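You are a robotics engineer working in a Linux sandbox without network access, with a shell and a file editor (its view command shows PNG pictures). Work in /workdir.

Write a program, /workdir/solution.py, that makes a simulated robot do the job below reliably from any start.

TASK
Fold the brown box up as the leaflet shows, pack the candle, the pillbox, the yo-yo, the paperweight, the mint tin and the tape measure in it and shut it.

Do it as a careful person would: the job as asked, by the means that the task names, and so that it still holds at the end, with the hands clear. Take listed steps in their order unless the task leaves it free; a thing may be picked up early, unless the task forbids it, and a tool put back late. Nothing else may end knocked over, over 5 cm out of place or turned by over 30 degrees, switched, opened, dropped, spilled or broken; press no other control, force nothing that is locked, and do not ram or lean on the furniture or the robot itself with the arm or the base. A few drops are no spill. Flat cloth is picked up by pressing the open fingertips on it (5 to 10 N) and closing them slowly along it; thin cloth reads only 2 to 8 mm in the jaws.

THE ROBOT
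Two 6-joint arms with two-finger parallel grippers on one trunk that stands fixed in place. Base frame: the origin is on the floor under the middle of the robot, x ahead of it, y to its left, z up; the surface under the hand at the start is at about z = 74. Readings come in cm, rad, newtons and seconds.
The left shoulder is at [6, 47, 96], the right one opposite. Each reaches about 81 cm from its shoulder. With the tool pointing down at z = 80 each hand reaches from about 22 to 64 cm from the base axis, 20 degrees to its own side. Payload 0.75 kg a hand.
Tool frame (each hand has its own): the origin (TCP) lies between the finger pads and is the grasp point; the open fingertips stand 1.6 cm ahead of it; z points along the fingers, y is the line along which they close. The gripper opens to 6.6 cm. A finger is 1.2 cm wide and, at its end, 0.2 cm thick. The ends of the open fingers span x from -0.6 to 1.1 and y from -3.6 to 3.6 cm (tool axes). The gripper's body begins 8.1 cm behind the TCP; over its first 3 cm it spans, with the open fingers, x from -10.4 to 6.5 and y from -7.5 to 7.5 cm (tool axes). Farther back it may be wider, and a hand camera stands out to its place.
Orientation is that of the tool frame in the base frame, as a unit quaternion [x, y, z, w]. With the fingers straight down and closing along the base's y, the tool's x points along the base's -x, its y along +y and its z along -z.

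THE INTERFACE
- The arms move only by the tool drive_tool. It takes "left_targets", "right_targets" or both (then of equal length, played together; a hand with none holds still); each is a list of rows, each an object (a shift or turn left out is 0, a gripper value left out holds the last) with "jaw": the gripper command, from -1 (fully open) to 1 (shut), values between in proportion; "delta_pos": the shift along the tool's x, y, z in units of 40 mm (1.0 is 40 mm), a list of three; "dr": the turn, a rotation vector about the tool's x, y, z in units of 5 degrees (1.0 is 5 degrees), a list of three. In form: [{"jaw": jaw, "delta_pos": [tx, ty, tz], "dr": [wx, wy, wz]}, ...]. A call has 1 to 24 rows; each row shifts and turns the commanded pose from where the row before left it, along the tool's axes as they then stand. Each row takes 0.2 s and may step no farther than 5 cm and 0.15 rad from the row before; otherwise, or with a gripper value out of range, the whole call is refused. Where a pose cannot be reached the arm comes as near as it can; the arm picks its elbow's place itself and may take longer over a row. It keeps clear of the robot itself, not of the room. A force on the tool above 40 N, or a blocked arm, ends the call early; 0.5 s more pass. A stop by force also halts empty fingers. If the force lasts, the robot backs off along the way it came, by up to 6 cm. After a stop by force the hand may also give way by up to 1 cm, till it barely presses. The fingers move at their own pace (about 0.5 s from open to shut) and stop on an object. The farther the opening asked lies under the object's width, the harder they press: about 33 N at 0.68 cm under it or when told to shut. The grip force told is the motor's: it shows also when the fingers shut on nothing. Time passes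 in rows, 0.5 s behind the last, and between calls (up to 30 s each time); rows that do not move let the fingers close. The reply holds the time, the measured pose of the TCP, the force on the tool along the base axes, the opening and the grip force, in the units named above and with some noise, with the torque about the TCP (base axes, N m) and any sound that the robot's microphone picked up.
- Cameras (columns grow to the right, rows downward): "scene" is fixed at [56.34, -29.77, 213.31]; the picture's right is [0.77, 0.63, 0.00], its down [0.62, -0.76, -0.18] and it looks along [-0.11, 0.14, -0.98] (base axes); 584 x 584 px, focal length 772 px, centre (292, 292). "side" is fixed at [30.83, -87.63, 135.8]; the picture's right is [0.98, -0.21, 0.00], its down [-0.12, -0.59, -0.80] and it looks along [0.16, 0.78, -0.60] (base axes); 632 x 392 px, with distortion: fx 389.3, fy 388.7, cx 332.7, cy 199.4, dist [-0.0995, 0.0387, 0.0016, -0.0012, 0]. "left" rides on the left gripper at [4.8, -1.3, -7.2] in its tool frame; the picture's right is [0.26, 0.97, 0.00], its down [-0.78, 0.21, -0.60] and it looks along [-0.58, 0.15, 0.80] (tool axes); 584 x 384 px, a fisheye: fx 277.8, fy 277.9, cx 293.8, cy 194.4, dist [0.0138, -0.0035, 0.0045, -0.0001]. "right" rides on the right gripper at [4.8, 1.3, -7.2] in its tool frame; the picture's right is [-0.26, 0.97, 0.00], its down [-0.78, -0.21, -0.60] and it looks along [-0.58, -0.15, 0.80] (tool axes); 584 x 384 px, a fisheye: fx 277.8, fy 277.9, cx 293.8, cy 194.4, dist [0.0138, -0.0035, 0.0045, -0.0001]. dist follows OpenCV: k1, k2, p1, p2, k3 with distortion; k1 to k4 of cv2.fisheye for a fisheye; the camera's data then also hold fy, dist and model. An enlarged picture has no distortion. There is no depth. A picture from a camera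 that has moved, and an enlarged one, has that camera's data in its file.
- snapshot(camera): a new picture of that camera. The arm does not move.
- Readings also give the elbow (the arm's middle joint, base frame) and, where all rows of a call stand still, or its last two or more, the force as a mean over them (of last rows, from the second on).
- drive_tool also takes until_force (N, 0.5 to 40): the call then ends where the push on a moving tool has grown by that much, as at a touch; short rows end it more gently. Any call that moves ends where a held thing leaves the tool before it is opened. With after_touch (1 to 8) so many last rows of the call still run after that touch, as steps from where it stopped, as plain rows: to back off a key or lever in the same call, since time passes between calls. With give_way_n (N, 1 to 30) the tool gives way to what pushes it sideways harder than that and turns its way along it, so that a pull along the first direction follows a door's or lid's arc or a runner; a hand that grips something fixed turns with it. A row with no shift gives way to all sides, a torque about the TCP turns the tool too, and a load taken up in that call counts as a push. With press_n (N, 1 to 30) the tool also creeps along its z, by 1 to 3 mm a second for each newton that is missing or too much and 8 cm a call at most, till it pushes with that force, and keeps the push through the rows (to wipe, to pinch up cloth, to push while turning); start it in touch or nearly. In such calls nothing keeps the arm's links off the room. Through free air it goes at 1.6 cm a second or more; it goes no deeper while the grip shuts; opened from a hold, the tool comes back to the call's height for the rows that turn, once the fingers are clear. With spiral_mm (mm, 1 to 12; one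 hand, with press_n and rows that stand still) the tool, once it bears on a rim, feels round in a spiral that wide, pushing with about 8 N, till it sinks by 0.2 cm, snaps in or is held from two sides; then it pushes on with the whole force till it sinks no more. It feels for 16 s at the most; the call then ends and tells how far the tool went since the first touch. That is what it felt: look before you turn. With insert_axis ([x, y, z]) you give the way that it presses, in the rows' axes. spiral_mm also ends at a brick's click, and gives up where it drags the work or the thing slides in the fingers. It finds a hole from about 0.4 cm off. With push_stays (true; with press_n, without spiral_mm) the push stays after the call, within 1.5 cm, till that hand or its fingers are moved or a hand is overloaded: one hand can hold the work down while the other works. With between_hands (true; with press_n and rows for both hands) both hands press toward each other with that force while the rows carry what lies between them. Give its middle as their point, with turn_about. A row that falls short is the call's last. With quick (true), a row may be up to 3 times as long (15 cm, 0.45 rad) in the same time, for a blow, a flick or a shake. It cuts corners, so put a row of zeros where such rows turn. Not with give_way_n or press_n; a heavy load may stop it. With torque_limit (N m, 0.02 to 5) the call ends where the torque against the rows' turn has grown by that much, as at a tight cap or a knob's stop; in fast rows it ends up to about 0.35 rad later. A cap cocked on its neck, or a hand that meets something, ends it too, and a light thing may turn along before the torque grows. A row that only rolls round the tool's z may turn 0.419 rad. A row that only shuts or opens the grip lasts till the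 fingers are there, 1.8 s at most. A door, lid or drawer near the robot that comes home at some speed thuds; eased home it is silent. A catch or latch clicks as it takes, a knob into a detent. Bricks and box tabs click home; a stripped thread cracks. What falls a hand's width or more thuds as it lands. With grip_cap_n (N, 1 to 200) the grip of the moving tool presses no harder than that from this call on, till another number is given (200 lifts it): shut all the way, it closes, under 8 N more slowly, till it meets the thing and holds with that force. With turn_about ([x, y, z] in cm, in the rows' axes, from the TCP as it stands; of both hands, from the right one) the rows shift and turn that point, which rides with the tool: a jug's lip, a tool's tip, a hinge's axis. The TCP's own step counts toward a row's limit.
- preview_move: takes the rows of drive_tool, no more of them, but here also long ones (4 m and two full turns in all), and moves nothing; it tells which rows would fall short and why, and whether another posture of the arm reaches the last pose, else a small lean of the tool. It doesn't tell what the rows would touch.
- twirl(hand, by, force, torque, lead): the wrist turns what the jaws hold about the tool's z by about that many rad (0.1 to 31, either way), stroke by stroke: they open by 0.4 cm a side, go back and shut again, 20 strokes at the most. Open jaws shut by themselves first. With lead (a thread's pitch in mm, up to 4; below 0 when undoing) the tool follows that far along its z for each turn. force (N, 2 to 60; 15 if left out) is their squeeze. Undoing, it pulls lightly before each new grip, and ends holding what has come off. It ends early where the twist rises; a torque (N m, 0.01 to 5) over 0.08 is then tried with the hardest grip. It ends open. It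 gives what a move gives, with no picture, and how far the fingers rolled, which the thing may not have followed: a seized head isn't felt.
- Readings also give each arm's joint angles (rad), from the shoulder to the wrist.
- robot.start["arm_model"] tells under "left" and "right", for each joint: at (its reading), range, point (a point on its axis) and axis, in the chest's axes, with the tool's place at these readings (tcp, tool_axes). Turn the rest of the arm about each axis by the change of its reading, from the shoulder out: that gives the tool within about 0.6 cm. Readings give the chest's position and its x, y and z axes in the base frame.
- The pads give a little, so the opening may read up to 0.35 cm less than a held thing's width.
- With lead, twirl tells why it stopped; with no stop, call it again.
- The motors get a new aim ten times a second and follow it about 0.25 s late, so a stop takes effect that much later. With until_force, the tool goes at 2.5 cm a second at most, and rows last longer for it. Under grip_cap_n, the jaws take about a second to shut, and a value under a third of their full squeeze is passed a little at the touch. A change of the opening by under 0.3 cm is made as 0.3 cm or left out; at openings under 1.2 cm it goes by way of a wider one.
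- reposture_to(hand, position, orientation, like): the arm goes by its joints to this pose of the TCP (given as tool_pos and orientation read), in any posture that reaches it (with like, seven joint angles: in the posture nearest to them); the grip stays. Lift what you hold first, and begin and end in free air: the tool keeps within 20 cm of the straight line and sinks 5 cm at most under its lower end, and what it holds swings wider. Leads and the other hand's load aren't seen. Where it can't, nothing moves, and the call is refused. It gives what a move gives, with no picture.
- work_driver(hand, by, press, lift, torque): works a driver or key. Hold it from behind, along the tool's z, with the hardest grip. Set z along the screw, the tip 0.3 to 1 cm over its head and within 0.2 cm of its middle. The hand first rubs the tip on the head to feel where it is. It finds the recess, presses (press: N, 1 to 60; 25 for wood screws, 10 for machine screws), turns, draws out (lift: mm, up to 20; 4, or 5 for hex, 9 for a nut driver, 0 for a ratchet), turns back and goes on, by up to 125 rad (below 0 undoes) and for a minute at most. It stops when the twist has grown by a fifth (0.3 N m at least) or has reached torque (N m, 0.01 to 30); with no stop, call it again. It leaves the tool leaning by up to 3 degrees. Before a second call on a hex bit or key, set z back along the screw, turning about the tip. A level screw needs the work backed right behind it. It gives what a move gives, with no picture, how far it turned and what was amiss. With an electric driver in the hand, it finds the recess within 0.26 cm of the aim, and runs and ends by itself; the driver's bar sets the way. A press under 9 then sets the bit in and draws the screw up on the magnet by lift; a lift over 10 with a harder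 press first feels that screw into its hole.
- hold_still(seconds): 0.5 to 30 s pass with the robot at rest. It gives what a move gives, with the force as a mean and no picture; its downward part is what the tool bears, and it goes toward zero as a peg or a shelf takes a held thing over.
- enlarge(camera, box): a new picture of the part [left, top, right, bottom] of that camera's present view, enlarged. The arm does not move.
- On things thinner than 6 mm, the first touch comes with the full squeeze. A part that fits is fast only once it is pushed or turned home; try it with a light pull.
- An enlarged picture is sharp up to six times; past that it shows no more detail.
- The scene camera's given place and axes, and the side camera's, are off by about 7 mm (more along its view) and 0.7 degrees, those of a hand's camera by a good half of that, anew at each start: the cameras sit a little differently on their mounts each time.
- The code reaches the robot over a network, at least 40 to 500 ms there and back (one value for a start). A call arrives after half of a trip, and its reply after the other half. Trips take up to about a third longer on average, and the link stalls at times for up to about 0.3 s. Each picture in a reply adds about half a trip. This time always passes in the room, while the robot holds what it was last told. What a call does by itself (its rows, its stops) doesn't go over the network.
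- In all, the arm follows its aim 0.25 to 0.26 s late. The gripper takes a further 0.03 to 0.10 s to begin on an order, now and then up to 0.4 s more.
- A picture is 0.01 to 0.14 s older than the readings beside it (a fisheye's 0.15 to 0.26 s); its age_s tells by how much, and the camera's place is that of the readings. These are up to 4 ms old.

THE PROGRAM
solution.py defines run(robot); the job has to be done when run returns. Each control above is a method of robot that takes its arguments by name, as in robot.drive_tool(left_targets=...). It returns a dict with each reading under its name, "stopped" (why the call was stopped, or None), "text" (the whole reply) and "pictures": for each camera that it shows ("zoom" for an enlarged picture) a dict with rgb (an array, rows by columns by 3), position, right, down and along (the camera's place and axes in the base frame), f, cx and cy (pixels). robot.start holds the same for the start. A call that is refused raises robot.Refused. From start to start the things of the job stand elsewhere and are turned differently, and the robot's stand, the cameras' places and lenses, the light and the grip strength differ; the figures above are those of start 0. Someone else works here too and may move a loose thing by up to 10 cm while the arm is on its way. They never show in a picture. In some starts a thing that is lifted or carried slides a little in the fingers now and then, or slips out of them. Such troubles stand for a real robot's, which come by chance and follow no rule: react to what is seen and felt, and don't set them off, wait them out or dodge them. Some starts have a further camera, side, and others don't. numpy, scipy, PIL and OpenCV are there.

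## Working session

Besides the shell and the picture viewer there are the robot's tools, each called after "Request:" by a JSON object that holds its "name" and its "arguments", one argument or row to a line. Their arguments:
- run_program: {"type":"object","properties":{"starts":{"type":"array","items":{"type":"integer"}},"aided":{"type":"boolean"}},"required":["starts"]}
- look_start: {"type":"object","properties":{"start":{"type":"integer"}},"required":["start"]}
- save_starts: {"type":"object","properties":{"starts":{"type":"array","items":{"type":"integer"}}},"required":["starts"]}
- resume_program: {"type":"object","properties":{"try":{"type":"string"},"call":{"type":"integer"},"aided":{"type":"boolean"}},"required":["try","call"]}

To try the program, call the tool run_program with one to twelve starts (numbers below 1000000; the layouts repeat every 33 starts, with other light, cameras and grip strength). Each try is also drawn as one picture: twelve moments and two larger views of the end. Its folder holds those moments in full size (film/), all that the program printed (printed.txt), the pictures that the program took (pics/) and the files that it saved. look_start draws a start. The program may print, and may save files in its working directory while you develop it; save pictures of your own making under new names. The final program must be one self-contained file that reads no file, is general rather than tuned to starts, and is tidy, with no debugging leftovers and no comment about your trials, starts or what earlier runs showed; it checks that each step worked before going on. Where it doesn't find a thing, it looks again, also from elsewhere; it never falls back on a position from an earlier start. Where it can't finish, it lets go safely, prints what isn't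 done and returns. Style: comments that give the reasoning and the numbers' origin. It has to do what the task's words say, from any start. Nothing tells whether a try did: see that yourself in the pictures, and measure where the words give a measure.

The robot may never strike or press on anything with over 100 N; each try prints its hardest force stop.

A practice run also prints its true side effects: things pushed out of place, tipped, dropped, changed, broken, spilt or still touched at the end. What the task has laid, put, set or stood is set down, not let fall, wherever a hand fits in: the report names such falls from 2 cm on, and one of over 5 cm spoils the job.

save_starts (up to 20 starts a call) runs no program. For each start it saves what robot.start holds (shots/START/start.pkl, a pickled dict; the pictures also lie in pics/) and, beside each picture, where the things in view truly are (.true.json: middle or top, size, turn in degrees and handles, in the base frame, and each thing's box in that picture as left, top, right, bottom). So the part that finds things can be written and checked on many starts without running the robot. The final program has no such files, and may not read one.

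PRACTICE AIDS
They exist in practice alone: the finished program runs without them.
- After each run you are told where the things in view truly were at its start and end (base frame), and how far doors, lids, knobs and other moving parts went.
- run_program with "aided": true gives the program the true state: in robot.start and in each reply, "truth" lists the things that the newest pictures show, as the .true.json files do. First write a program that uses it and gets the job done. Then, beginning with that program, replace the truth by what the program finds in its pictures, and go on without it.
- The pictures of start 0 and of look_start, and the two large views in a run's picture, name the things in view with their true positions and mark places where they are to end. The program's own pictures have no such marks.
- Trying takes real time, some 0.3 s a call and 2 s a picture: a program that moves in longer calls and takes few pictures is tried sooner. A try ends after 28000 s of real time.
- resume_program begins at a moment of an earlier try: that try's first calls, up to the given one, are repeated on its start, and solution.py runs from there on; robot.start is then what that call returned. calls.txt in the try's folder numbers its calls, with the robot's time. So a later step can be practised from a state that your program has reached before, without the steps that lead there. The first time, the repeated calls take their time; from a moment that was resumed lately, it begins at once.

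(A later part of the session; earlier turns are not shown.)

```bash
cd /workdir && wc -l s/*.py && cat s/i_job.py
```

```text
   227 s/a_geo.py
   262 s/b_arms.py
   191 s/c_box.py
   123 s/d_cam.py
   231 s/e_fit.py
   195 s/f_room.py
   807 s/g_steps.py
   463 s/h_pack.py
   310 s/i_job.py
  2809 total


# ------------------------------------------------------------------------------------------------- the job

# Calibration views in the blank's frame: fingertips (x, y, z), turn about the vertical, lean toward -y and +x.
VIEWS = {"right": [(-5, 0, 17, 0, 0, 0), (-3, -5, 11, -69, 0, 0), (3, 5, 10, -34, 23, 11),
                   (1, -3, 10, 69, 17, -17), (5, 7, 11, 126, -6, 23), (-5, 7, 9, 57, -17, 11),
                   (-5, -10, 9, 11, 11, -23), (7, -5, 9, 137, 23, 0)],
         "left": [(-3, 21, 17, 0, 0, -11), (-1, 17, 11, -57, 11, -17), (1, 11, 11, -34, 23, -29),
                  (-3, 19, 10, -126, 17, -6), (-1, 9, 11, -92, 6, -34), (-7, 15, 10, 34, -6, -23),
                  (3, 19, 10, 69, 23, -17), (5, 17, 10, -137, 29, -17)]}


def view_poses(hand):
    return [hand_at(vec(x, y, z), -UP, Y, WIDE).turned(spin(np.radians([b, -a, 0])) @ turn(UP, heading), vec(x, y, z))
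            for x, y, z, heading, a, b in VIEWS[hand]]


def parking_places(hand, target):
    """Poses close to the shoulder and high over the table, from which the hand's camera looks at the target."""
    places = [shoulder(hand) + turn(UP, SIDE[hand] * heading) @ vec(out, 0, -4)
              for heading in range(-45, 76, 15) for out in (27, 33)]
    toward = [unit((target - tips) * (1, 1, 0)) for tips in places]
    return [hand_at(tips, way * sin(32) - UP * cos(32), np.cross(UP, way), WIDE) for tips, way in zip(places, toward)]


class Job:
    def __init__(self, robot):
        self.rig = Rig(robot)
        self.right, self.left = self.rig.arms
        self.arms = {arm.hand: arm for arm in self.rig.arms}
        self.whole = Camera(robot.start["pictures"]["scene"], self.rig.bodies())    # kept at its true pose
        self.given_R = self.whole.R
        self.box = Box((42, -15, TABLE), 0)
        self.room, self.overviews, self.sightings = None, [], []
        self.steps = [Fold("far side", 78, 66, 155), Fold("near side", 78, 66, 155),
                      Ear("near", "front"), Ear("near", "back"), Ear("far", "back"), Ear("far", "front"),
                      Fold("wall top", 24, 18, 58), RaiseFront(), RollFront(),
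                      Fold("far wing", 90, 82, 172), Fold("near wing", 90, 82, 172), Fold("tuck", 63, 55, 128),
                      BackEars(), RaiseBack(), Pack(), Shut()]

    # ---- seeing

    def scene(self, points=None):
        """A scene picture at the camera's true pose: all of it, or enlarged round the points."""
        camera = self.rig.picture("scene", self.room, None if points is None else self.whole.frame_round(points))
        return camera.placed(self.whole.p, self.whole.R @ self.given_R.T @ camera.R)

    def hand_view(self, arm):
        camera = self.rig.picture(arm.hand, self.room)
        given = Pose(camera.p, camera.R)
        return camera.placed(*true_camera(arm.hand, arm.joints(), given, arm.zero, arm.mount)[:2]), given

    def surround(self, spare):
        edges = self.box.edges()[::8]
        return np.concatenate([edges + spare * k for k in (X, -X, Y, -Y)])

    def other(self, arm):
        return self.left if arm is self.right else self.right

    def park(self, arm, points, kept_free, watching=False):
        """Take a hand to where it hides none of the points and keeps out of the balls `kept_free`."""
        def cost(pose):
            q = arm.solve(pose)
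            body, room = body_of(arm.hand, q), (self.room.ease if self.room else ease)(arm.hand, pose.p, pose.R)
            blocked = gap_between(arm.sweep(pose), self.other(arm).body()) < 0
            return (30 * hidden_by(body, self.whole.p, points).mean() + 5 * (room < 0) + 20 * blocked
                    + max(10 - gap_between(body, kept_free), 0) + abs(q - arm.joints())[:3].sum() / 4
                    + watching * np.linalg.norm(pose.p - self.box.origin) / 40)

        place = min(parking_places(arm.hand, points.mean(0)), key=cost)
        if np.linalg.norm(place.p - arm.goal.p) > 1:
            arm.unload()
            arm.cap = 200
            arm.travel(place, self.headroom())

    def clear_view(self, points, watching=None):
        """Take the hands up and out of the scene camera's view of these points; one may be wanted to watch."""
        for arm in sorted(self.rig.arms, key=lambda k: k is watching):
            if arm is watching or not arm.is_up() or hidden_by(arm.body(), self.whole.p, points).any():
                self.park(arm, points, self.other(arm).body(), arm is watching)

    def travel(self, arm, pose):
        """Take a hand to `pose`; the other arm makes way unless it is at work."""
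        other, sweep = self.other(arm), arm.sweep(pose)
        if other.is_up() and gap_between(sweep, other.body()) < 6:
            self.park(other, self.surround(1), sweep)
        arm.unload()
        arm.cap = 200
        arm.travel(pose, self.headroom())

    def headroom(self):
        return max(self.box.edges()[:, 2].max() - TABLE + 4, 9)

    def look(self, hinges=(), earlier=None):
        """Find the box and the angles of its creases anew; `hinges` may have changed a lot.

        Where the picture belies the shape that a step should have left, the `earlier` one is tried as well."""
        for attempt, box in enumerate([self.box, earlier or self.box] * 2):
            if not self.guarded(lambda: self.clear_view(self.surround(1 + 5 * attempt), self.right)):
                continue
            for arm in self.rig.arms:
                arm.regain_step()
            if attempt:
                self.box = find_box(self.scene(), box, np.arange(-45, 46, 3))[0]
            fit = read_box(self.scene(self.surround(4)), self.hand_view(self.right)[0], self.box, hinges)
            # The lid may reach out of the camera's view, but the enlargement must not have cut off more than that.
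            framed, in_view = (k.shows(k.project(fit.box.edges())).mean() for k in (fit.camera, self.whole))
            if fit.share > 0.6 and framed > 0.9 * max(in_view, 0.5) and self.room.support(fit.box.origin) > 0:
                self.box = fit.box
                return
        raise Unfinished("the box is not to be seen")

    def box_has_moved(self):
        """Check, past the arms, whether somebody has moved the box while they were on their way."""
        fit = place_box(self.scene(self.surround(10)), self.box)
        moved = fit.share > 0.5 and np.linalg.norm(fit.box.edges() - self.box.edges(), axis=1).mean() > 0.6
        if moved:
            self.box = fit.box
        return moved

    def glance(self):
        if self.box_has_moved():
            raise Snag("the box has moved")

    def support(self, point):
        """Height of the surface that a thing stands on there."""
        if self.box.holds(point):
            return TABLE + CARD
        return TABLE + BOARD_TOP * (self.room.grid.look_up(self.room.off_board, point) < 0)

    def open_to_search(self, view, things):
        """The cells of a view that lie on the table, clear of the baskets and of the things that are found."""
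        points = view.grid.points(TABLE + THING_TOP + 1)
        apart = [np.linalg.norm((points - thing.foot)[..., :2], axis=-1) > 2.4 for thing in things.values()]
        return np.logical_and.reduce(apart + [self.room.clearance(points) > 1, self.room.support(points) > 0])

    def find_things(self):
        """The things by name. Those that the first picture misses are sought farther, then from the hands,
        and at last as having fallen over."""
        floor = self.box.point(np.array([(x, y, 0) for x in (-10, 10) for y in (-9, 9)]))
        places = np.r_[floor[:, :2], self.room.grid.xy[self.room.off_board < 0]]
        things, views, missing = {}, [], KINDS
        for spare, arm in ((5, None), (16, None), (16, self.left), (16, self.right)):
            low, high = places.min(0) - spare, places.max(0) + spare
            region = Grid(low + 4, high - 2, 3).points(TABLE + 2).reshape(-1, 3)
            self.clear_view(region, arm)
            views.append(TopView(self.hand_view(arm)[0] if arm else self.scene(region), low, high, TABLE + 2.6))
            for name, thing in views[-1].find(missing, self.open_to_search(views[-1], things), self.support).items():
                # From a slant the foot of a thing that is known can pass for the top of one that is missing.
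                if all(np.linalg.norm(thing.foot - other.foot) > 3.5 for other in things.values()):
                    things[name] = thing
            missing = [kind for kind in KINDS if kind.name not in things]
            if not missing:
                break
        for kind in missing:
            props = np.concatenate([self.box.edges()] + [thing.rim() for thing in things.values()])
            foot = views[1].find_fallen(kind, self.open_to_search(views[1], things), self.support, props)[0].foot
            near = Grid(foot[:2] - 6, foot[:2] + 6, 2).points(TABLE + 2).reshape(-1, 3)
            self.clear_view(near)
            view = TopView(self.scene(near), foot[:2] - 7, foot[:2] + 7, TABLE + 2.6)
            thing, score = view.find_fallen(kind, self.open_to_search(view, things), self.support, props)
            if score > 0.6:        # the things score 0.85 or more, stray edges up to 0.55
                things[kind.name] = thing
        return things

    def find_blank(self):
        """Find the blank, and from its outline the true pose of the scene camera."""
        for attempt in range(4):
            self.overviews.append(self.scene() if attempt else self.whole)
            self.box, score = find_box(self.overviews[-1], self.box, np.arange(-180, 180, 3))
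            anywhere = Grid((25, -55), (60, 25), 5).points(TABLE).reshape(-1, 3)
            self.clear_view(self.surround(3) if score > 1 else anywhere)
            self.overviews.append(self.scene())
            self.box = find_box(self.overviews[-1], self.box, np.arange(-180, 180, 3))[0]
            camera = self.scene(self.surround(4))
            fit = fit_edges(camera, self.box, (16, 10, 6, 4, 3, 2, 2), box_play=(2, 3), camera_play=(1.0, 0.7))
            if fit.share > 0.7:
                self.box = fit.box
                self.whole = self.whole.placed(fit.camera.p, fit.camera.R @ camera.R.T @ self.whole.R)
                self.blank = self.box
                return
        raise Unfinished("the blank is not to be seen")

    def map_room(self):
        self.room = Room([camera.placed(self.whole.p, self.whole.R) for camera in self.overviews], self.blank)

    def survey(self):
        """Map the table; where the arms have hidden a part of it in every picture, they make way."""
        self.find_blank()
        self.map_room()
        for _ in range(2):
            if len(self.room.hidden) > 5:
                self.clear_view(self.room.hidden)
                self.overviews.append(self.scene())
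                self.map_room()
        if self.room.off_board.min() > -3:
            raise Unfinished("the board with the things is not to be seen")

    def calibrate(self, arm):
        """Look at the blank from many sides to learn where the hand truly is."""
        views = view_poses(arm.hand)
        for k in range(2 * len(views)):
            seen = sum(sighting.hand == arm.hand for sighting in self.sightings)
            if k >= len(views) and seen >= 6:
                break
            pose = eased(arm.hand, self.world(views[k % len(views)].shifted(3 * UP * (k // len(views)))), spare=1)
            if self.room.ease(arm.hand, pose.p, pose.R) < 0:
                continue
            self.travel(arm, pose)
            arm.settle(0.1, 1)
            camera, given = self.hand_view(arm)
            if self.box_has_moved():
                self.look()
                continue
            fit = fit_edges(camera, self.box, (40, 30, 20, 14, 9, 6, 4, 3, 3), camera_play=(1, 4))
            if fit.count >= 40 and fit.share > 0.75:
                self.sightings.append(sighting_of(arm.hand, arm.joints(), given, fit))
                self.put_right(calibrate(self.rig.arms, self.sightings, self.box.origin))
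        if sum(sighting.hand == arm.hand for sighting in self.sightings) < 4:
            raise Unfinished(f"the {arm.hand} hand's camera does not find the blank")

    def put_right(self, change):
        self.sightings = [seen._replace(found=change(seen.found)) for seen in self.sightings]
        self.whole = self.whole.placed(*change(Pose(self.whole.p, self.whole.R))[:2])
        self.box, self.blank = (box.put(change(Pose(box.origin, box.R))) for box in (self.box, self.blank))

    # ---- working

    def world(self, pose):
        return self.box.world(pose)

    def way(self, need):
        return best_way(self.room, self.box, need)

    def hover(self, arm, pose, rise=7.0, glance=True):
        """Bring a hand over a pose of the box frame."""
        self.travel(arm, eased(arm.hand, self.world(pose).shifted(rise * UP), spare=-0.25))
        if glance:
            self.glance()

    def guarded(self, work):
        """Returns whether the work ran through; if a move ends early, both hands let go and back off."""
        try:
            work()
            return True
        except Snag as snag:
            print(f"Stopped ({snag}); looking again.")
            for arm in self.rig.arms:
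                self.room.caution += 1.0 * (not arm.in_step)
                arm.back_off()
            return False

    def attempt(self, work, hinges=()):
        before = self.box
        self.guarded(work)
        self.look(hinges, before)

    def needs_of(self, steps):
        edges = self.box.local(self.box.edges())
        return [need for step in steps for need in step.needs(self.box)] + [
            InView(edges[EDGE_PANEL == NAMES.index(hinge)]) for step in steps for hinge in step.hinges]

    def make_room(self, needs, later):
        for _ in range(3):
            carry = Carry(self.room, self.box)
            place = better_place(self.room, self.box, needs, later, carry)
            if place is None:
                return
            self.attempt(lambda: carry.run(self, place))

    def work_through(self, step, later):
        self.room.caution = 0.0
        for _ in range(step.tries):
            if step.done(self):
                return
            due = step.due(self.box)
            self.make_room(self.needs_of([due]), self.needs_of(later))
            self.attempt(lambda: due.run(self), due.hinges)
        if not (step.done(self) or step.will_do(self)):
            raise Unfinished(f"{step.name} does not take")

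    def prepare(self):
        self.survey()
        self.calibrate(self.right)
        self.look()
        sides = self.steps[:2]
        # The left hand is calibrated about where it will work, over the blank's front.
        self.make_room([Need("left", {0: [hand_at(vec(-2, 14, 3), -UP, Y)]})], self.needs_of(sides))
        self.calibrate(self.left)
        self.map_room()
        self.look()
        # The handier side goes first; once it stands, the blank is easily carried by it.
        here = place_of(self.room, self.box)
        self.steps[:2] = sorted(sides, key=lambda step: -min(here.suit(step.needs(self.box))[0], 1.5))

    def run(self):
        try:
            self.prepare()
            while self.steps:
                self.work_through(self.steps[0], self.steps[1:3])
                self.steps.pop(0)
        except (Unfinished, Snag, self.rig.robot.Refused) as trouble:
            print(f"Giving up: {trouble}. Not done: {', '.join(step.name for step in self.steps)}.")
            for arm in self.rig.arms:
                arm.back_off()


def run(robot):
    Job(robot).run()
```

```bash
cd /workdir && cat runs/126_start207/out.txt | cut -c1-200 | grep -vE "^  things|seen" | awk '/STOP .* held thing left/{c++; if(c<3) print; next} {if(c>2) print "   ... " c " stops"; c=0; print}' | head -60; grep -nE "^ *(21[5-9]|22[0-9]) " runs/126_start207/trace.txt | cut -c1-200
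```

```text
survey 3 board 546 [51. 22.] hidden 1 [49. 47.] t 12.6
cal right 8 [ 0.04 -0.36  0.08  4.49  0.55  1.88] [0.24 0.27 0.31] t 48.1
  look 43 t55 [40.5 -7. ] -29 
  carry to [43. -8.] -28.875732875423598
  look 59 t79 [42.4 -7.5] -28 
  carry to [43. -8.] -27.807858470585266
  look 76 t104 [42.5 -7.5] -28 
  carry to [43. -8.] -27.66775736284793
  look 94 t130 [42.7 -7.9] -27 
cal left 15 [-0.35 -0.47  0.5   1.26 -1.21  1.6 ] [ 0.02 -0.05 -0.14] t 166.1
  look 132 t176 [43.9 -9.2] -28 
STEP 132 folding the far side
  carry to [43. -9.] -28.477161118194182
  look 148 t200 [43.1 -8.9] -28 
   way r (-1, 10, 45) 2.8
  look 172 t243 [43.3 -8.9] -30 fs12
  look 192 t280 [41.1 -8. ] -29 fs39
  carry to [ 44. -10.] -28.9390107849064
  look 209 t309 [43.8 -9.6] -30 
   STOP 224 row 5 (right hand): the held thing left the tool; the comma
   STOP 225 row 1 (right hand): the held thing left the tool; the comma
   ... 330 stops
  look 561 t868 [42.5 -9.5] -26 fs82
STEP 561 folding the near side
   STOP 582 row 2 (right hand): the held thing left the tool; the comma
  look 588 t916 [ 43.  -10.2] -27 ns21
  look 608 t950 [ 45.3 -11.2] -28 ns42
   way r (1, -10) 2.8
  look 629 t986 [ 45.7 -11.6] -28 ns80
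STEP 629 turning the near front ear in
  carry to [ 44. -12.] -28.0
  look 641 t1012 [ 44.1 -11.9] -28 
  look 665 t1050 [ 44.3 -11.8] -29 ns66 nfe62
STEP 665 turning the near back ear in
  look 687 t1087 [ 44.2 -11.4] -29 ns75 nbe62
STEP 687 turning the far back ear in
   way r (4, 24, 1) 1.3
  look 709 t1124 [ 45.  -12.2] -29 fs64 fbe63
STEP 709 turning the far front ear in
  carry to [ 39. -19.] -12.0
  look 721 t1153 [ 39.  -18.9] -13 fs78 fbe67
  look 743 t1188 [ 39.  -19.4] -13 fs72 ffe58
STEP 743 folding the wall top
   STOP 764 row 3 (right hand): the held thing left the tool; the comma
  look 770 t1242 [ 38.7 -20.4] -12 T12
STEP 770 raising the front wall
   way l (-40, -8) 0.6
  look 792 t1289 [ 38.8 -20.3] -12 F40 ffe62 ns70
STEP 792 rolling the inner wall into its slots
  carry to [ 43. -10.] -8.0
  look 803 t1317 [ 43.2 -10. ] -9 F35 ffe58 ns79 nfe72 nbe63
   way l -12 1.7
   STOP 819 row 1 (left hand): the held thing left the tool; the comman
   way l (10, -1) 0.2
    836 heard: click, click
  look 845 t1391 [43.5 -9.8] -8 F90
STEP 845 folding the far wing
   way r (-1, -10, 45) 3.3
   STOP 865 row 2 (right hand): the held thing left the tool; the comma
  look 871 t1439 [43.5 -9.7] -10 fw18
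154:215 321 r 1  [10.97 -0.    1.02] e [ 0.01 -0.02 -0.04] F [-16. -12.   3.] p0 w6.6/6.59 f0.1 way [ 1  1 -1 -1  1  1] t [-0.   0.2  0.1]
155:216 322 r 1  [10.97 -0.    0.52] e [-0.03  0.1   0.03] F [2. 2. 9.] p5 w6.6/6.59 f0.1 way [ 1  1 -1 -1 -1  1] t [-0.   0.2  0.1]
156:217 323 r 2  [10.97 -0.    0.52] e [-0.03  0.11  0.03] F [-12. -10.   9.] p8 w6.6/6.55 f0.0 way [ 1  1 -1 -1 -1  1] t [-0.   0.2  0.1]
157:218 324 r 2  [10.97 -0.    0.52] e [-0.03  0.11  0.02] F [-9. -8. 18.] p19 w6.6/6.55 f0.0 way [ 1  1 -1 -1 -1  1] t [-0.   0.2  0.1]
158:219 325 r 2  [10.97 -0.    0.52] e [-0.03  0.1   0.02] F [-8. -8. 20.] p23 w6.6/6.55 f0.0 way [ 1  1 -1 -1 -1  1] t [-0.   0.2  0.1]
159:220 327 r 3  [10.69 -0.    0.5 ] e [-0.36  0.1  -0.05] F [ 6.  5. 22.] p23 w5.2/5.22 f3.1 way [ 1  1  1 -1 -1  1] t [-0.   0.2  0.1]
160:221 328 r 5  [ 9.86 -0.    1.06] e [ 0.03  0.09 -0.02] F [11.  9. 19.] p23 w4.6/4.51 f0.0 way [ 1  1  1 -1 -1  1] t [-0.   0.2  0.1]
161:222 330 r 5  [ 9.25 -0.    1.37] e [0.14 0.09 0.03] F [ 3.  2. 19.] p23 w3.7/3.81 f0.0 way [ 1  1  1 -1  1  1] t [-0.   0.2  0.1]
162:223 332 r 5  [ 8.79 -0.    1.56] e [ 0.03  0.11 -0.08] F [ 1. -0. 20.] p23 w3.1/2.92 f0.1 way [ 1  1  1 -1  1  1] t [-0.   0.2  0.1]
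164:224 334 r 5  [ 8.17 -0.    0.96] e [ 0.45 -0.02  0.07] F [-2. -4. -1.] p23 w1.5/1.52 f2.3 way [ 1  1  1 -1  1  1] t [-0.   0.2  0.1]
166:225 336 r 1  [ 8.17 -0.    0.96] e [0.45 0.01 0.07] F [ 2.  3. -0.] p23 w1.5/1.52 f3.3 way [ 1  1 -1  1  1  1] t [-0.   0.2  0.1]
168:226 338 r 1  [ 8.17 -0.    0.96] e [0.46 0.03 0.06] F [2. 3. 0.] p23 w1.5/1.52 f3.4 way [ 1  1 -1  1  1 -1] t [-0.   0.2  0.1]
170:227 339 r 1  [ 8.17 -0.    0.96] e [0.46 0.05 0.06] F [ 2.  3. -1.] p23 w1.5/1.52 f3.3 way [ 1  1  0  1  1 -1] t [-0.   0.2  0.1]
172:228 341 r 1  [ 8.17 -0.    0.96] e [0.44 0.06 0.05] F [ 2.  3. -0.] p23 w1.5/1.52 f2.8 way [ 1  1  1  1  1 -1] t [-0.   0.2  0.1]
174:229 342 r 1  [ 8.17 -0.    0.96] e [0.45 0.08 0.06] F [2. 2. 1.] p23 w1.5/1.52 f2.9 way [ 1  1  1  1  1 -1] t [-0.   0.2  0.1]
```

```bash
cd /workdir && cat s/b_arms.py; sed -n 220,230p runs/126_start207/calls.txt | cut -c1-400
```

```text
# -------------------------------------------------------------------------------------------------- motion

class Snag(Exception):
    """A move ended early; the step backs off, looks and tries again."""


class Unfinished(Exception):
    """A step cannot be done."""


class Rig:
    """The robot, its newest readings and its two arms."""

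    def __init__(self, robot):
        self.robot, self.reply, self.clicks = robot, robot.start, 0
        self.right, self.left = Arm(self, "right"), Arm(self, "left")
        self.arms = (self.right, self.left)

    def call(self, control, **arguments):
        self.reply = {**self.reply, **getattr(self.robot, control)(**arguments)}      # pictures come without readings
        for line in re.findall(r"heard:.*", self.reply["text"]):
            self.clicks += line.count("click")
        return self.reply

    def picture(self, camera, room, part=None):
        if part is None:
            picture = self.call("snapshot", camera=camera)["pictures"][camera]
        else:
            picture = self.call("enlarge", camera=camera, box=[int(k) for k in part])["pictures"]["zoom"]
        return Camera(picture, self.bodies(), room)

    def bodies(self):
        return np.concatenate([arm.body() for arm in self.arms])


class Arm:
    """Moves a hand to true poses: it allows for the joints' zero errors, their friction and the wanted push."""

    def __init__(self, rig, hand):
        self.rig, self.hand = rig, hand
        self.zero = np.zeros(6)         # true joint angles less their readings
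        self.mount = np.zeros(6)        # error of the hand camera's given place and axes
        self.way = np.zeros(6)          # side of its dead band that each joint stands on, -1 to 1
        self.trim = np.zeros(3)         # shift of the aim that the last goal turned out to need
        self.push = np.zeros(3)         # force to exert, base axes
        self.opening, self.cap, self.cap_sent = WIDE, 200, 200
        self.sent = self.command()      # the commanded pose, from which rows count
        self.goal, self.aimed = self.pose(), self.joints()
        self.in_step = True             # whether `sent` is known to be what the robot holds
        self.loaded = False             # whether it carries a thing

    def read(self, name):
        return self.rig.reply[f"{self.hand}_{name}"]

    def reading(self):
        return Pose(vec(*self.read("tool_pos")), Rotation.from_quat(self.read("orientation")).as_matrix())

    def joints(self):
        return vec(*self.read("joint angles"))[[0, 1, 3, 4, 5, 6]]      # the third reading is no real joint

    def pose(self):
        """The true pose; the tool reading adds the digits that the rounded joint readings lack."""
        q = self.joints()
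        return forward(self.hand, q + self.zero).shifted(self.reading().p - forward(self.hand, q).p)

    def command(self):
        """The commanded pose, as the readings betray it: the hand hangs below it, 0.13 cm less for each newton."""
        here = self.reading()
        q = inverse(self.hand, here.p, here.R)
        return forward(self.hand, q - sag_of(self.hand, q)).shifted(-0.13 * self.read("ft_force")[2] * UP)

    def body(self):
        return body_of(self.hand, self.joints() + self.zero, self.read("width"))

    def is_up(self):
        return self.pose().tips[2] > TABLE + 8

    def sweep(self, pose):
        """Balls that cover the arm on its way to `pose`."""
        return np.concatenate([body_of(self.hand, q) for q in np.linspace(self.joints(), self.solve(pose), 5)])

    def solve(self, pose):
        q = inverse(self.hand, pose.p, pose.R)
        if np.isnan(q).any():
            raise Snag(f"a pose is out of the {self.hand} arm's reach")
        return q

    def aim(self, pose):
        """The pose to command so that the hand comes to `pose` and pushes as asked."""
        q = self.solve(pose.shifted(self.trim))
        self.way = np.clip(self.way + (q - self.aimed) / 0.0012, -1, 1)
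        p, _, points, axes = linkage(self.hand, q)
        give = SOFTNESS * (np.cross(axes, p - points) @ self.push) / 100
        # While pressing, the shoulder's dead band must stay taken up toward the push, or the push is lost.
        self.way[1] = np.clip(self.way[1] + give[1] / 0.003, -1, 1)
        sag = sag_of(self.hand, q)
        friction = (DEAD_BAND + DEAD_BAND_PER_SAG * abs(sag)) * self.way
        self.goal, self.aimed = pose.opened(None), q
        return forward(self.hand, np.clip(q - self.zero - sag + friction + give, *(JOINT_RANGE + (0.01, -0.01)).T))

    def stations_to(self, pose, last, quick):
        """The commanded poses, a row apart, that lead from the command `last` to `pose`."""
        aim = self.aim(pose)
        if pose.opening is not None:
            self.opening = pose.opening
        shift, twist = aim.p - last.p, rotation_vector(last.R.T @ aim.R)
        count = int(max(np.linalg.norm(shift) / 4.8, np.linalg.norm(twist) / 0.148) / (3 if quick else 1)) + 1
        return [Pose(last.p + shift * k, last.R @ spin(twist * k), self.opening)
                for k in np.arange(1, count + 1) / count]

    def follow(self, poses, quick=False):
        """Pass through the poses, about one to a row."""
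        poses = list(poses)
        for pose in poses:
            self.solve(pose.shifted(self.trim))
        while poses:
            stations, owners = [], []
            while poses and len(stations) < 20:
                more = self.stations_to(poses[0], stations[-1] if stations else self.sent, quick)
                stations += more
                owners += [poses.pop(0)] * len(more)
            for first in range(0, len(stations), 24):
                row = self.send(stations[first:first + 24], quick)
                if row is not None:
                    poses = owners[first + row:] + poses
                    self.aimed = self.joints() + self.zero
                    break

    def send(self, stations, quick):
        """Drive through the stations. Returns the one to go on from if a harmless stop broke the call off."""
        rows = [{"jaw": float(np.clip(1 - 2 * b.opening / WIDE, -1, 1)), "delta_pos": list((b.p - a.p) @ a.R / 4),
                 "dr": list(np.degrees(rotation_vector(a.R.T @ b.R)) / 5)}
                for a, b in zip([self.sent] + stations, stations)]
        options = {"quick": True} if quick else {}
        if self.cap != self.cap_sent:
            options["grip_cap_n"] = self.cap_sent = self.cap
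        reply = self.rig.call("drive_tool", **{f"{self.hand}_targets": rows}, **options)
        short = re.search(r"out of reach.*", reply["text"])       # a row that falls short is the call's last
        trouble = reply["stopped"] or (short and short[0])
        where = re.search(r"row (\d+)", trouble or "")
        row = min(int(where[1]) if where else len(rows), len(rows)) - 1
        self.sent = stations[row]
        if not trouble:
            return None
        self.opening = self.sent.opening
        if not reply["stopped"]:
            self.in_step = False
            raise Snag(f"the {self.hand} hand fell short")
        # Any stop sets the command of both hands to where they stand, and so ends their pushes.
        for arm in self.rig.arms:
            arm.sent = arm.command()
        if "left the tool" in trouble and not self.loaded:
            # A flap that slides out of a pinch is part of folding it.
            for arm in self.rig.arms:
                if arm is not self and arm.push.any():
                    arm.stay()
            return row
        for arm in self.rig.arms:
            arm.stand()
        raise Snag(re.split(r"[;(]", trouble.split(": ", 1)[-1])[0].strip())

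    def stand(self):
        """Take the present pose as the goal."""
        self.goal, self.aimed = self.pose(), self.joints() + self.zero
        self.push, self.trim = np.zeros(3), np.zeros(3)

    def straight(self, *stops, step=3.0, start=None):
        """Poses on straight lines through the stops."""
        poses, last = [], start or self.goal
        for stop in stops:
            shift, twist = stop.p - last.p, rotation_vector(last.R.T @ stop.R)
            count = int(max(np.linalg.norm(shift) / step, np.linalg.norm(twist) / min(0.11, step / 20))) + 1
            poses += [Pose(last.p + shift * k, last.R @ spin(twist * k), stop.opening)
                      for k in np.arange(1, count + 1) / count]
            last = stop
        return poses

    def line(self, *stops, step=3.0):
        self.follow(self.straight(*stops, step=step))

    def travel(self, pose, height=9.0):
        """Go up till the fingertips are `height` over the table, across by the joints, and down to `pose`."""
        def lifted(k):
            return eased(self.hand, k.shifted(UP * max(0.0, TABLE + height - k.tips[2])), spare=-0.25)

        start, end = lifted(self.goal), lifted(pose)
        self.trim = self.trim / 2
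        a, b = self.solve(start), self.solve(end)
        count = int(max(abs(b - a)[:3].sum() / 0.1, abs(b - a)[3:].max() / 0.3)) + 1
        across = [forward(self.hand, a + (b - a) * k / count).opened(pose.opening) for k in range(1, count + 1)]
        # Quick rows cut corners unless a still row stands in each; the last lets the arm come to rest.
        rise = self.straight(start) + [start] if np.linalg.norm(start.p - self.goal.p) > 0.3 else []
        drop = [end] + self.straight(pose, start=end) if np.linalg.norm(end.p - pose.p) > 0.3 else []
        self.follow(rise + across + drop + [pose], quick=True)

    def stay(self, rows=1):
        self.follow([self.goal] * rows)

    def settle(self, within=0.1, tries=3):
        """Close the gap that friction leaves between goal and pose."""
        for _ in range(tries):
            gap = self.goal.p - self.pose().p
            if np.linalg.norm(gap) <= within:
                return
            self.trim = np.clip(self.trim + 0.8 * gap, -0.7, 0.7)       # a larger gap is a contact, not friction
            self.stay()

    def bear(self, reading):
        """Press down till the force reads so much; about 10 N of that is the shoulder's friction."""
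        self.push = -UP * max(reading - 14, 4)
        self.stay(2)
        for _ in range(4):
            if self.pose().p[2] < self.goal.p[2] - 0.9:
                raise Snag("the fingertips found nothing to press on")
            missing = reading - self.read("ft_force")[2]
            if missing < 2.5:
                return
            self.push = self.push - UP * min(missing, 13) * 0.9
            self.stay(2)

    def ease_off(self):
        """Press less where the force nears the 40 N at which the robot stops."""
        excess = np.linalg.norm(self.read("ft_force")) - 29
        self.push = self.push * np.clip(1 - excess / max(np.linalg.norm(self.push), 1), 0.6, 1)

    def unload(self, rise=0.0):
        """End the push before the hand moves on, or it would drag the card along."""
        if self.push.any() or rise:
            self.push = np.zeros(3)
            self.follow([self.goal.shifted(rise * UP)] * 2)

    def grip(self, opening, cap=200):
        self.opening, self.cap = opening, cap
        self.stay(2)
        return self.read("width")

    def back_off(self):
        """Let go and draw the fingers out along their own length, from wherever a move ended."""
        self.stand()
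        here, self.cap = self.pose(), 200
        if here.tips[2] < TABLE + 14:
            # Opening a rolled hand jabs its lower fingertip downward, where it can stick in the card.
            up = here.shifted((0.3 + abs(here.R[2, 1])) * UP)
            up, out = up.opened(min(self.read("width") + 1.5, WIDE)), up.shifted(-3 * here.R[:, 2])
            out, clear = (eased(self.hand, out.shifted(k * UP)) for k in (0, 7))
            for stops in ([up.opened(None)] * 2, [up] * 2, [out], [clear]):
                with contextlib.suppress(Snag):     # each part of the way out is worth trying
                    self.line(*stops)
        self.regain_step()

    def regain_step(self):
        """A row that fell short leaves the command unknown; a move by the joints sets it to the reading."""
        if not self.in_step:
            here = self.reading()
            with contextlib.suppress(self.rig.robot.Refused):       # as it is close to the other hand
                self.rig.call("reposture_to", hand=self.hand, position=list(here.p + UP),
                              orientation=list(Rotation.from_matrix(here.R).as_quat()), like=self.read("joint angles"))
                self.in_step = True
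            self.sent = self.command()
            self.stand()
220 326.6 s drive_tool
221 328.3 s drive_tool
222 329.9 s drive_tool
223 332.0 s drive_tool
224 334.4 s drive_tool
225 336.1 s drive_tool
226 337.6 s drive_tool
227 339.2 s drive_tool
228 340.7 s drive_tool
229 342.3 s drive_tool
230 343.8 s drive_tool
```

```bash
cd /workdir && awk '$1>=222 && $1<=560' runs/126_start207/trace.txt | grep -E "^[0-9]" | awk 'NR<12 || NR%25==0 || NR>325' | cut -c1-170; grep -n -A1 -E "^(224|225|300) " runs/126_start207/trace.txt | cut -c1-300; grep -B1 -E "^(225) " runs/126_start207/trace.txt | cut -c1-400
```

```text
222 330 r 5  [ 9.25 -0.    1.37] e [0.14 0.09 0.03] F [ 3.  2. 19.] p23 w3.7/3.81 f0.0 way [ 1  1  1 -1  1  1] t [-0.   0.2  0.1]
223 332 r 5  [ 8.79 -0.    1.56] e [ 0.03  0.11 -0.08] F [ 1. -0. 20.] p23 w3.1/2.92 f0.1 way [ 1  1  1 -1  1  1] t [-0.   0.2  0.1]
224 334 r 5  [ 8.17 -0.    0.96] e [ 0.45 -0.02  0.07] F [-2. -4. -1.] p23 w1.5/1.52 f2.3 way [ 1  1  1 -1  1  1] t [-0.   0.2  0.1]
225 336 r 1  [ 8.17 -0.    0.96] e [0.45 0.01 0.07] F [ 2.  3. -0.] p23 w1.5/1.52 f3.3 way [ 1  1 -1  1  1  1] t [-0.   0.2  0.1]
226 338 r 1  [ 8.17 -0.    0.96] e [0.46 0.03 0.06] F [2. 3. 0.] p23 w1.5/1.52 f3.4 way [ 1  1 -1  1  1 -1] t [-0.   0.2  0.1]
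227 339 r 1  [ 8.17 -0.    0.96] e [0.46 0.05 0.06] F [ 2.  3. -1.] p23 w1.5/1.52 f3.3 way [ 1  1  0  1  1 -1] t [-0.   0.2  0.1]
228 341 r 1  [ 8.17 -0.    0.96] e [0.44 0.06 0.05] F [ 2.  3. -0.] p23 w1.5/1.52 f2.8 way [ 1  1  1  1  1 -1] t [-0.   0.2  0.1]
229 342 r 1  [ 8.17 -0.    0.96] e [0.45 0.08 0.06] F [2. 2. 1.] p23 w1.5/1.52 f2.9 way [ 1  1  1  1  1 -1] t [-0.   0.2  0.1]
230 344 r 1  [ 8.17 -0.    0.96] e [0.45 0.09 0.06] F [ 2.  3. -1.] p23 w1.5/1.52 f3.5 way [ 1  1  1  1  1 -1] t [-0.   0.2  0.1]
231 345 r 1  [ 8.17 -0.    0.96] e [0.45 0.1  0.06] F [ 1.  2. -1.] p23 w1.5/1.52 f3.1 way [ 1  1  1  1  1 -1] t [-0.   0.2  0.1]
232 347 r 1  [ 8.17 -0.    0.96] e [0.46 0.12 0.06] F [3. 3. 1.] p23 w1.5/1.52 f2.8 way [ 1  1  1  1  1 -1] t [-0.   0.2  0.1]
246 369 r 1  [ 8.17 -0.    0.96] e [0.44 0.25 0.06] F [2. 2. 0.] p23 w1.5/1.52 f3.7 way [ 1  1  1  1  1 -1] t [-0.   0.2  0.1]
271 408 r 1  [ 8.17 -0.    0.96] e [0.21 0.21 0.04] F [1. 3. 1.] p23 w1.5/1.52 f3.3 way [1 1 1 1 1 1] t [-0.   0.2  0.1]
296 447 r 1  [ 8.17 -0.    0.96] e [0.08 0.26 0.03] F [2. 2. 0.] p23 w1.5/1.52 f3.0 way [1 1 1 1 1 1] t [-0.   0.2  0.1]
321 487 r 1  [ 8.17 -0.    0.96] e [0.   0.35 0.03] F [2. 2. 1.] p23 w1.5/1.52 f3.0 way [1 1 1 1 1 1] t [-0.   0.2  0.1]
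346 526 r 1  [ 8.17 -0.    0.96] e [-0.1   0.39  0.04] F [ 2.  3. -0.] p23 w1.5/1.52 f2.9 way [-1  1  1  1  1  1] t [-0.   0.2  0.1]
371 565 r 1  [ 8.17 -0.    0.96] e [-0.16  0.45  0.05] F [ 1.  4. -0.] p23 w1.5/1.52 f2.9 way [-1  1  1  1  1  1] t [-0.   0.2  0.1]
396 605 r 1  [ 8.17 -0.    0.96] e [-0.18  0.47  0.06] F [ 2.  3. -1.] p23 w1.5/1.52 f3.0 way [-1  1  1  1  1  1] t [-0.   0.2  0.1]
421 644 r 1  [ 8.17 -0.    0.96] e [-0.36  0.49  0.03] F [1. 3. 0.] p23 w1.5/1.52 f3.3 way [-1  1  1  1  1  1] t [-0.   0.2  0.1]
446 684 r 1  [ 8.17 -0.    0.96] e [-0.43  0.57  0.02] F [ 1.  4. -0.] p23 w1.5/1.52 f2.9 way [-1  1  1  1  1  1] t [-0.   0.2  0.1]
471 723 r 1  [ 8.17 -0.    0.96] e [-0.47  0.59  0.02] F [1. 2. 0.] p23 w1.5/1.52 f2.9 way [-1  1  1  1  1  1] t [-0.   0.2  0.1]
496 763 r 1  [ 8.17 -0.    0.96] e [-0.56  0.57  0.04] F [1. 2. 0.] p23 w1.5/1.52 f2.9 way [-1  1  0  1  1  1] t [-0.   0.2  0.1]
521 802 r 1  [ 8.17 -0.    0.96] e [-0.59  0.65  0.04] F [ 2.  4. -0.] p23 w1.5/1.52 f3.5 way [-1  1  1  1  1  1] t [-0.   0.2  0.1]
546 842 r 1  [ 8.17 -0.    0.96] e [-0.67  0.66  0.04] F [ 3.  3. -0.] p23 w1.5/1.52 f3.6 way [-1  1  1  1  1  1] t [-0.   0.2  0.1]
547 844 r 1  [ 8.17 -0.    0.96] e [-0.68  0.67  0.04] F [ 2.  3. -0.] p23 w1.5/1.52 f3.2 way [-1  1  1  1  1  1] t [-0.   0.2  0.1]
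548 846 r 1  [ 8.17 -0.    0.96] e [-0.68  0.67  0.04] F [ 2.  4. -0.] p23 w1.5/1.52 f3.9 way [-1  1  1  1  1  1] t [-0.   0.2  0.1]
549 847 r 1  [ 8.17 -0.    0.96] e [-0.68  0.67  0.04] F [2. 4. 0.] p23 w1.5/1.52 f3.4 way [-1  1  1  1  1  1] t [-0.   0.2  0.1]
550 849 r 1  [ 8.17 -0.    0.96] e [-0.67  0.68  0.05] F [3. 3. 0.] p23 w1.5/1.52 f3.2 way [-1  1  1  1  1  1] t [-0.   0.2  0.1]
551 850 r 1  [ 8.17 -0.    0.96] e [-0.68  0.67  0.04] F [ 2.  4. -1.] p23 w1.5/1.52 f3.5 way [-1  1  1  1  1  1] t [-0.   0.2  0.1]
552 852 r 1  [ 8.17 -0.    0.96] e [-0.69  0.67  0.05] F [ 3.  4. -1.] p23 w1.5/1.52 f3.4 way [-1  1  1  1  1  1] t [-0.   0.2  0.1]
553 854 r 1  [ 8.17 -0.    0.96] e [-0.69  0.67  0.05] F [3. 2. 1.] p23 w1.5/1.52 f3.4 way [-1  1  1  1  1  1] t [-0.   0.2  0.1]
554 855 r 1  [ 8.17 -0.    0.96] e [-0.69  0.65  0.02] F [ 8. 13. 17.] p23 w1.5/1.44 f1.1 way [-1  1  1  1  1  1] t [-0.   0.2  0.1]
555 856 r 4  [7.95 0.   0.71] e [-0.57  0.63  0.16] F [-1.  1. 22.] p23 w0.8/1.18 f18.8 way [1 1 0 1 1 1] t [-0.   0.2  0.1]
556 857 r 2  [7.95 0.   1.11] e [-0.43  0.12 -0.23] F [  7.  11. -10.] p0 w0.8/1.18 f18.9 way [ 1 -1  1  1  1 -1] t [-0.   0.2  0.1]
557 860 r 9  [10.91 -0.    1.42] e [ 0.07 -0.03 -0.22] F [-14. -12.   3.] p0 w6.6/6.59 f0.0 way [-1  1 -1  1  1 -1] t [-0.   0.2  0.1]
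558 864 r 20 Q [ 18.26 -22.63  14.26] e [-0.11 -0.14 -0.21] F [14.  2. -3.] p0 w6.6/6.59 f0.0 way [-1 -1  1  1  1 -1] t [-0.   0.1  0.1]
559 868 r 13 Q [ 14.62 -34.75  18.  ] e [-0.14 -0.08 -0.16] F [11. -4. -2.] p0 w6.6/6.59 f0.0 way [-1 -1  1  1  1 -1] t [-0.   0.1  0.1]
164:224 334 r 5  [ 8.17 -0.    0.96] e [ 0.45 -0.02  0.07] F [-2. -4. -1.] p23 w1.5/1.52 f2.3 way [ 1  1  1 -1  1  1] t [-0.   0.2  0.1]
165-STOP stopped in row 1 (right hand): the held thing left the tool; the commanded pose is now the measured one
166:225 336 r 1  [ 8.17 -0.    0.96] e [0.45 0.01 0.07] F [ 2.  3. -0.] p23 w1.5/1.52 f3.3 way [ 1  1 -1  1  1  1] t [-0.   0.2  0.1]
167-STOP stopped in row 1 (right hand): the held thing left the tool; the commanded pose is now the measured one
--
316:300 454 r 1  [ 8.17 -0.    0.96] e [0.09 0.27 0.02] F [1. 3. 1.] p23 w1.5/1.52 f3.4 way [1 1 0 1 1 1] t [-0.   0.2  0.1]
317-STOP stopped in row 1 (right hand): the held thing left the tool; the commanded pose is now the measured one
STOP stopped in row 1 (right hand): the held thing left the tool; the commanded pose is now the measured one
225 336 r 1  [ 8.17 -0.    0.96] e [0.45 0.01 0.07] F [ 2.  3. -0.] p23 w1.5/1.52 f3.3 way [ 1  1 -1  1  1  1] t [-0.   0.2  0.1]
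```

```bash
cd /workdir && sed -n 1,260p s/g_steps.py
```

```text
# ------------------------------------------------------------------------------------------- folding steps
# All poses here are in the box frame. A step tells what room it needs, works, and is judged by the next look.

class Step:
    name = ""
    hinges = ()     # creases that the step may change a lot, in the order in which to look for them
    tries = 4

    def done(self, job):
        raise NotImplementedError

    def will_do(self, job):
        """Whether the job can go on although the tries are used up."""
        return False

    def due(self, box):
        """The step itself, or an earlier one that has come undone."""
        return self

    def needs(self, box):
        raise NotImplementedError

    def run(self, job):
        raise NotImplementedError


def blend(keys, count):
    """`count` + 1 rows spread evenly through a table of key rows."""
    places = np.linspace(0, len(keys) - 1, count + 1)
    return np.array([np.interp(places, range(len(keys)), column) for column in np.transpose(keys)]).T


def tipped(degrees):
    """Fingers pointing down and by this much toward the box's front."""
    return vec(0, sin(degrees), -cos(degrees))


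class Pin:
    """A hand that holds the box down by pressing on a spot of it."""

    def __init__(self, hand, spot, pitches, opening):
        # The fingers close across the box, which turns the hand's bulky side away from the other hand.
        self.need = Need(hand, {k: [hand_at(spot, tipped(k), SIDE[hand] * X, opening)] for k in pitches})

    def press(self, job, glance=False):
        arm, pose = job.arms[self.need.hand], self.need.ways[job.way(self.need)][0]
        job.hover(arm, pose, glance=glance)
        arm.line(job.world(pose), step=1.5)
        arm.bear(23)


class Flap(NamedTuple):
    hinge: np.ndarray
    out: np.ndarray
    length: float
    sign: int


FLAPS = {"far side": Flap(PANELS["far side"].hinge, X, 4.55, -1),
         "near side": Flap(PANELS["near side"].hinge, -X, 4.55, 1),
         "far wing": Flap(PANELS["far wing"].hinge, X, 3.79, -1),
         "near wing": Flap(PANELS["near wing"].hinge, -X, 3.79, 1),
         "tuck": Flap(PANELS["tuck"].hinge, -Y, 3.74, -1),
         "wall top": Flap(vec(0, 13.5, CARD / 2), Y, 4.62, 1)}      # its two creases act as one


def bend_of(box):
    return box.angles["wall top"] + box.angles["inner wall"]


def resting(bent):
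    """The angle to which a crease springs back after it was bent so far."""
    return max(0.55 * bent - 4.6, 0)


class Fold(Step):
    """Fold a flap with one hand: the inner fingertip holds the card down, the outer finger folds."""
    tries = 18
    ROLL = 48           # the hand rolls outward no farther, or its finger rail meets the table
    PAD_LEAN = 6        # a finger's inner face falls back from its tip by this angle

    def __init__(self, hinge, wanted, least, bend_to):
        """The flap is to rest at `wanted` degrees, for which it is bent to `bend_to`."""
        self.name, self.hinges, self.flap = f"folding the {hinge}", (hinge,), FLAPS[hinge]
        self.wanted, self.least, self.bend_to = wanted, least, bend_to
        self.felt = 0.0         # where the flap rests, going by how far the jaws carried it
        # The edge stays on the outer fingertip, as the crease breaks, if that starts `deeper` than the inner one
        # and grips `firmly`. On the front strip either would drag the inner one over the first of the two creases.
        self.two_creases = hinge == "wall top"
        self.deeper, self.firmly = (0.02, 11) if self.two_creases else (0.1, 14.5)
        self.lifts = 0          # how many were made in a row
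        flap, signs = self.flap, (self.flap.sign, -self.flap.sign)
        self.lifting = Need("right", {
            (sign, lean, top): [self.pose(0.8, k, flap.length + 0.8, sign, lean) for k in (-6, top / 2, top)]
            for lean in (0, 10, -10) for top in (45, 40) for sign in signs})
        self.pinching = Need("right", {(sign, lean): [self.pose(*k, sign, lean) for k in (
            (1.5, 0, WIDE), (1.5, 24, 5.5), (1.5, self.ROLL, 5), (3.9, 0, WIDE), (3.9, self.ROLL, 1))]
            for sign in signs for lean in (0, 10, -10, 18, -18)})

    def angle(self, box):
        """Pictures tell small angles only to about 10 degrees; there the feel decides, unless they belie it.

        Lifts that slipped may have raised the flap all the same, so with each of them the pictures count more."""
        seen = bend_of(box) if self.two_creases else box.angles[self.hinges[0]]
        doubt = (seen, 9, 4, 0)[min(self.lifts, 3)]
        return seen if seen >= 30 else max(self.felt * (self.felt < 40), seen - doubt, 0)

    def done(self, job):
        return self.angle(job.box) >= self.wanted

    def will_do(self, job):
        return self.angle(job.box) >= self.least

    def lies_flat(self, box):
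        return self.angle(box) < 9      # the edge is then too low for a pad to get under it

    def needs(self, box):
        return [self.lifting, self.pinching] if self.lies_flat(box) else [self.pinching]

    def run(self, job):
        start = self.angle(job.box)
        self.lifts, self.felt = (self.lifts + 1) * self.lies_flat(job.box), 0.0
        if self.lifts:
            self.lift(job, job.right)
        else:
            self.pinch(job, job.right, min(start, 100))

    def pose(self, inset, roll, width, sign, lean, opening=None, rise=0.0):
        """The inner fingertip stands `inset` inside the crease."""
        tip = self.flap.hinge - self.flap.out * inset + UP * CARD / 2
        # A fingertip that rolls or leans stands on its edge or corner, a little higher.
        raised = tip + UP * (rise + 0.15 * sin(roll) + 0.6 * abs(sin(lean)))
        return straddle(raised, self.flap.out, roll, width, sign, opening).pitched(lean * sign, tip)

    @contextlib.contextmanager
    def then_let_go(self, job, arm, inset, rise, sign, lean):
        """However the fold ends, the hand rolls back as it opens. That frees a fingertip which has dug into the
        card; drawn straight out, it would take the box along."""
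        try:
            yield
        finally:
            roll = np.degrees(np.arcsin(sign * arm.pose().R[2, 1]))
            arm.unload(rise)
            arm.cap = 200
            rows = blend([(roll, arm.read("width")), (min(roll, 12), WIDE)], 8 if roll > 30 else 4)
            # The jaws act a row sooner than the arm, and would jab the lower fingertip down.
            arm.follow(job.world(self.pose(inset, k, gap, sign, lean, earlier, rise))
                       for (k, gap), earlier in zip([*rows[1:], rows[-1]], rows[:, 1]))

    def lift(self, job, arm):
        """Pinch the flat flap between its cut edge and a fingertip inside its crease, and roll it up."""
        sign, lean, top = job.way(self.lifting)
        width = min(self.flap.length + 2.1, WIDE)
        # The outer tip stands on the table to get all of the 3 mm edge; the inner one comes down as the jaws close.
        step_down = CARD - 0.03 + self.deeper
        roll = -np.degrees(step_down / width)

        def pose(roll, gap=width, opening=None, rise=0.0):
            inset = (width + gap) / 2 - self.flap.length - 0.45     # the outer tip starts 0.45 cm off the edge
            return job.world(self.pose(inset, roll, gap, sign, lean, opening, rise + max(-sin(roll) * gap - CARD, 0)))

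        job.hover(arm, job.box.own(pose(roll, opening=width)))
        arm.line(pose(roll, rise=0.6))
        arm.settle()
        arm.push = -5 * UP
        arm.line(pose(roll), step=0.4)
        arm.bear(27)
        for _ in range(2):
            roll -= np.degrees(step_down / width + sign * arm.pose().R[2, 1])
            arm.follow([pose(roll)] * 2)
        # While both tips share the push, a harder grip would drag the inner one over the card.
        held = arm.grip(0, cap=11)
        if self.two_creases and held < self.flap.length + 0.4:
            self.deeper -= 0.03     # the inner wall's crease must not break first; the other would then stay flat
            raise Snag("the inner fingertip slid over the crease")
        with self.then_let_go(job, arm, 0, 0.6, sign, lean):
            # The crease resists most just before it breaks, and more so if hurried, so the first rows are short.
            for goal, rows in ((4, 3), (14, 4), (22, 2), (30, 2), (top, 3)):
                arm.ease_off()
                arm.follow(pose(k, held) for k in np.linspace(roll, goal, rows + 1)[1:])
                roll, arm.cap = goal, self.firmly
                if goal == 4 and self.lifts > 1 and not self.two_creases:
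                    arm.stay(4)     # after a slip, the firmer grip gets the second that it needs to build up
                # An inner fingertip that slides as far as the crease catches there, and the lift can go on.
                narrowest = min(held, self.flap.length + 0.5 * self.two_creases) - 0.5 - roll / 60
                if arm.read("width") < narrowest or arm.read("finger_force") < 3:
                    break
                self.felt = resting(1.3 * (roll + 3))   # the flap is a shorter lever than the pinch, and turns more
        if self.felt < 5 and not self.two_creases:
            # The pinch holds best with the inner tip come down about 0.4 cm inside the crease.
            self.deeper = np.clip(self.deeper + 0.04 * (held - self.flap.length - 0.4), 0, 0.2)
            self.firmly = min(self.firmly + 1.5, 19)

    def pinch_plan(self, inset, start):
        """Rows of flap angle, hand roll and opening that keep the flap's edge on one spot of the outer pad."""
        def outer_face(angle):      # root, direction and edge, seen from the inner fingertip
            way = vec(cos(angle), sin(angle))
            root = vec(inset + way[1] * CARD / 2, -(way[0] + 1) * CARD / 2)
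            return root, way, root + self.flap.length * way

        spot, roll, rows = min(outer_face(start)[2][1], 2.2), 0.0, []
        for angle in np.linspace(start, self.bend_to, int(max(self.bend_to - start, 0) / 5) + 2):
            edge = outer_face(min(angle, 125))[2]
            follows = np.arctan2(edge[1], edge[0]) - np.arcsin(min(spot / np.linalg.norm(edge), 0.99))
            roll = min(self.ROLL, max(roll, np.degrees(follows)))
            hand = np.array([(cos(roll), sin(roll)), (-sin(roll), cos(roll))])
            root, way, edge = (hand @ k for k in outer_face(angle))
            width = edge[0] - max(edge[1], 0) * np.tan(np.radians(self.PAD_LEAN))
            if root[1] < 0 < way[1] - 1e-3:     # past upright it is the fingertip that bears on the face
                width = max(width * (edge[1] > 0), root[0] - way[0] * root[1] / way[1])
            # With the flap nearly in line with the pinch, closing would only crush it.
            if rows and (width < 0.5 or (roll == self.ROLL and angle - roll < 42 and angle < 95)):
                break
            rows.append((angle, roll, width))
        return np.array(rows)

    def pinch(self, job, arm, start):
        """Stand the inner fingertip inside the crease and close the outer finger over the raised flap."""
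        sign, lean = job.way(self.pinching)
        if start >= self.wanted - 4:
            self.wanted -= 2        # a crease that comes this near may have given all it can
        inset = min(3.9, WIDE - 0.5 - self.flap.length * cos(start) - sin(start) * CARD / 2)
        plan = self.pinch_plan(inset, start)
        _, roll, width = plan[0]

        def pose(roll, width, opening, rise=0.0):
            return self.pose(inset, roll, width, sign, lean, opening, rise)

        job.hover(arm, pose(roll, WIDE, WIDE))
        arm.line(job.world(pose(roll, WIDE, WIDE, 0.5)))
        arm.settle(0.12, 2)
        arm.push = -5 * UP
        arm.line(job.world(pose(roll, WIDE, WIDE)))
        arm.bear(22)
        arm.cap = 10
        arm.follow(job.world(pose(roll, *k)) for k in blend([(WIDE, WIDE), (width, width - 0.8)], 3)[1:])
        stalled = 0.4 + np.clip(arm.read("width") - width, 0, 0.5)      # the jaws may be off the plan from the start
        with self.then_let_go(job, arm, inset, 0.4, sign, lean):
            for first in range(1, len(plan), 5):
                # The jaws are asked for less than the plan so that they press; the flap holds them back by `lag`.
                part, lag = plan[first:first + 5], np.clip(arm.read("width") - arm.opening, 0, 0.8)
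                asked = np.maximum(part[:, 2] - np.where(part[:, 0] < 100, 0.8, 0.3), 0)
                arm.cap = 10 if part[0, 0] < 100 else 20
                arm.ease_off()
                arm.follow(job.world(pose(roll, min(k + lag, width), k)) for (_, roll, width), k in zip(part, asked))
                angle, roll, width = part[-1]
                if arm.read("width") > width + stalled:
                    break
                if arm.read("finger_force") > 3:
                    self.felt = resting(angle)


class Ear(Step):
    """Turn an ear in: one fingertip stands on the floor and the other swings the ear round it.

    The outer finger leans away at first so that it pushes low; a push at the top would fold the side over."""
    # Heading of the outer finger, roll, opening, share of the lean.
    SWING = blend([(-54, 6, 6.6, 1), (-38, 6, 6.6, 1), (-20, 5, 6.3, 1), (0, 4, 5.3, 0.75), (18, 4, 3.9, 0.33),
```

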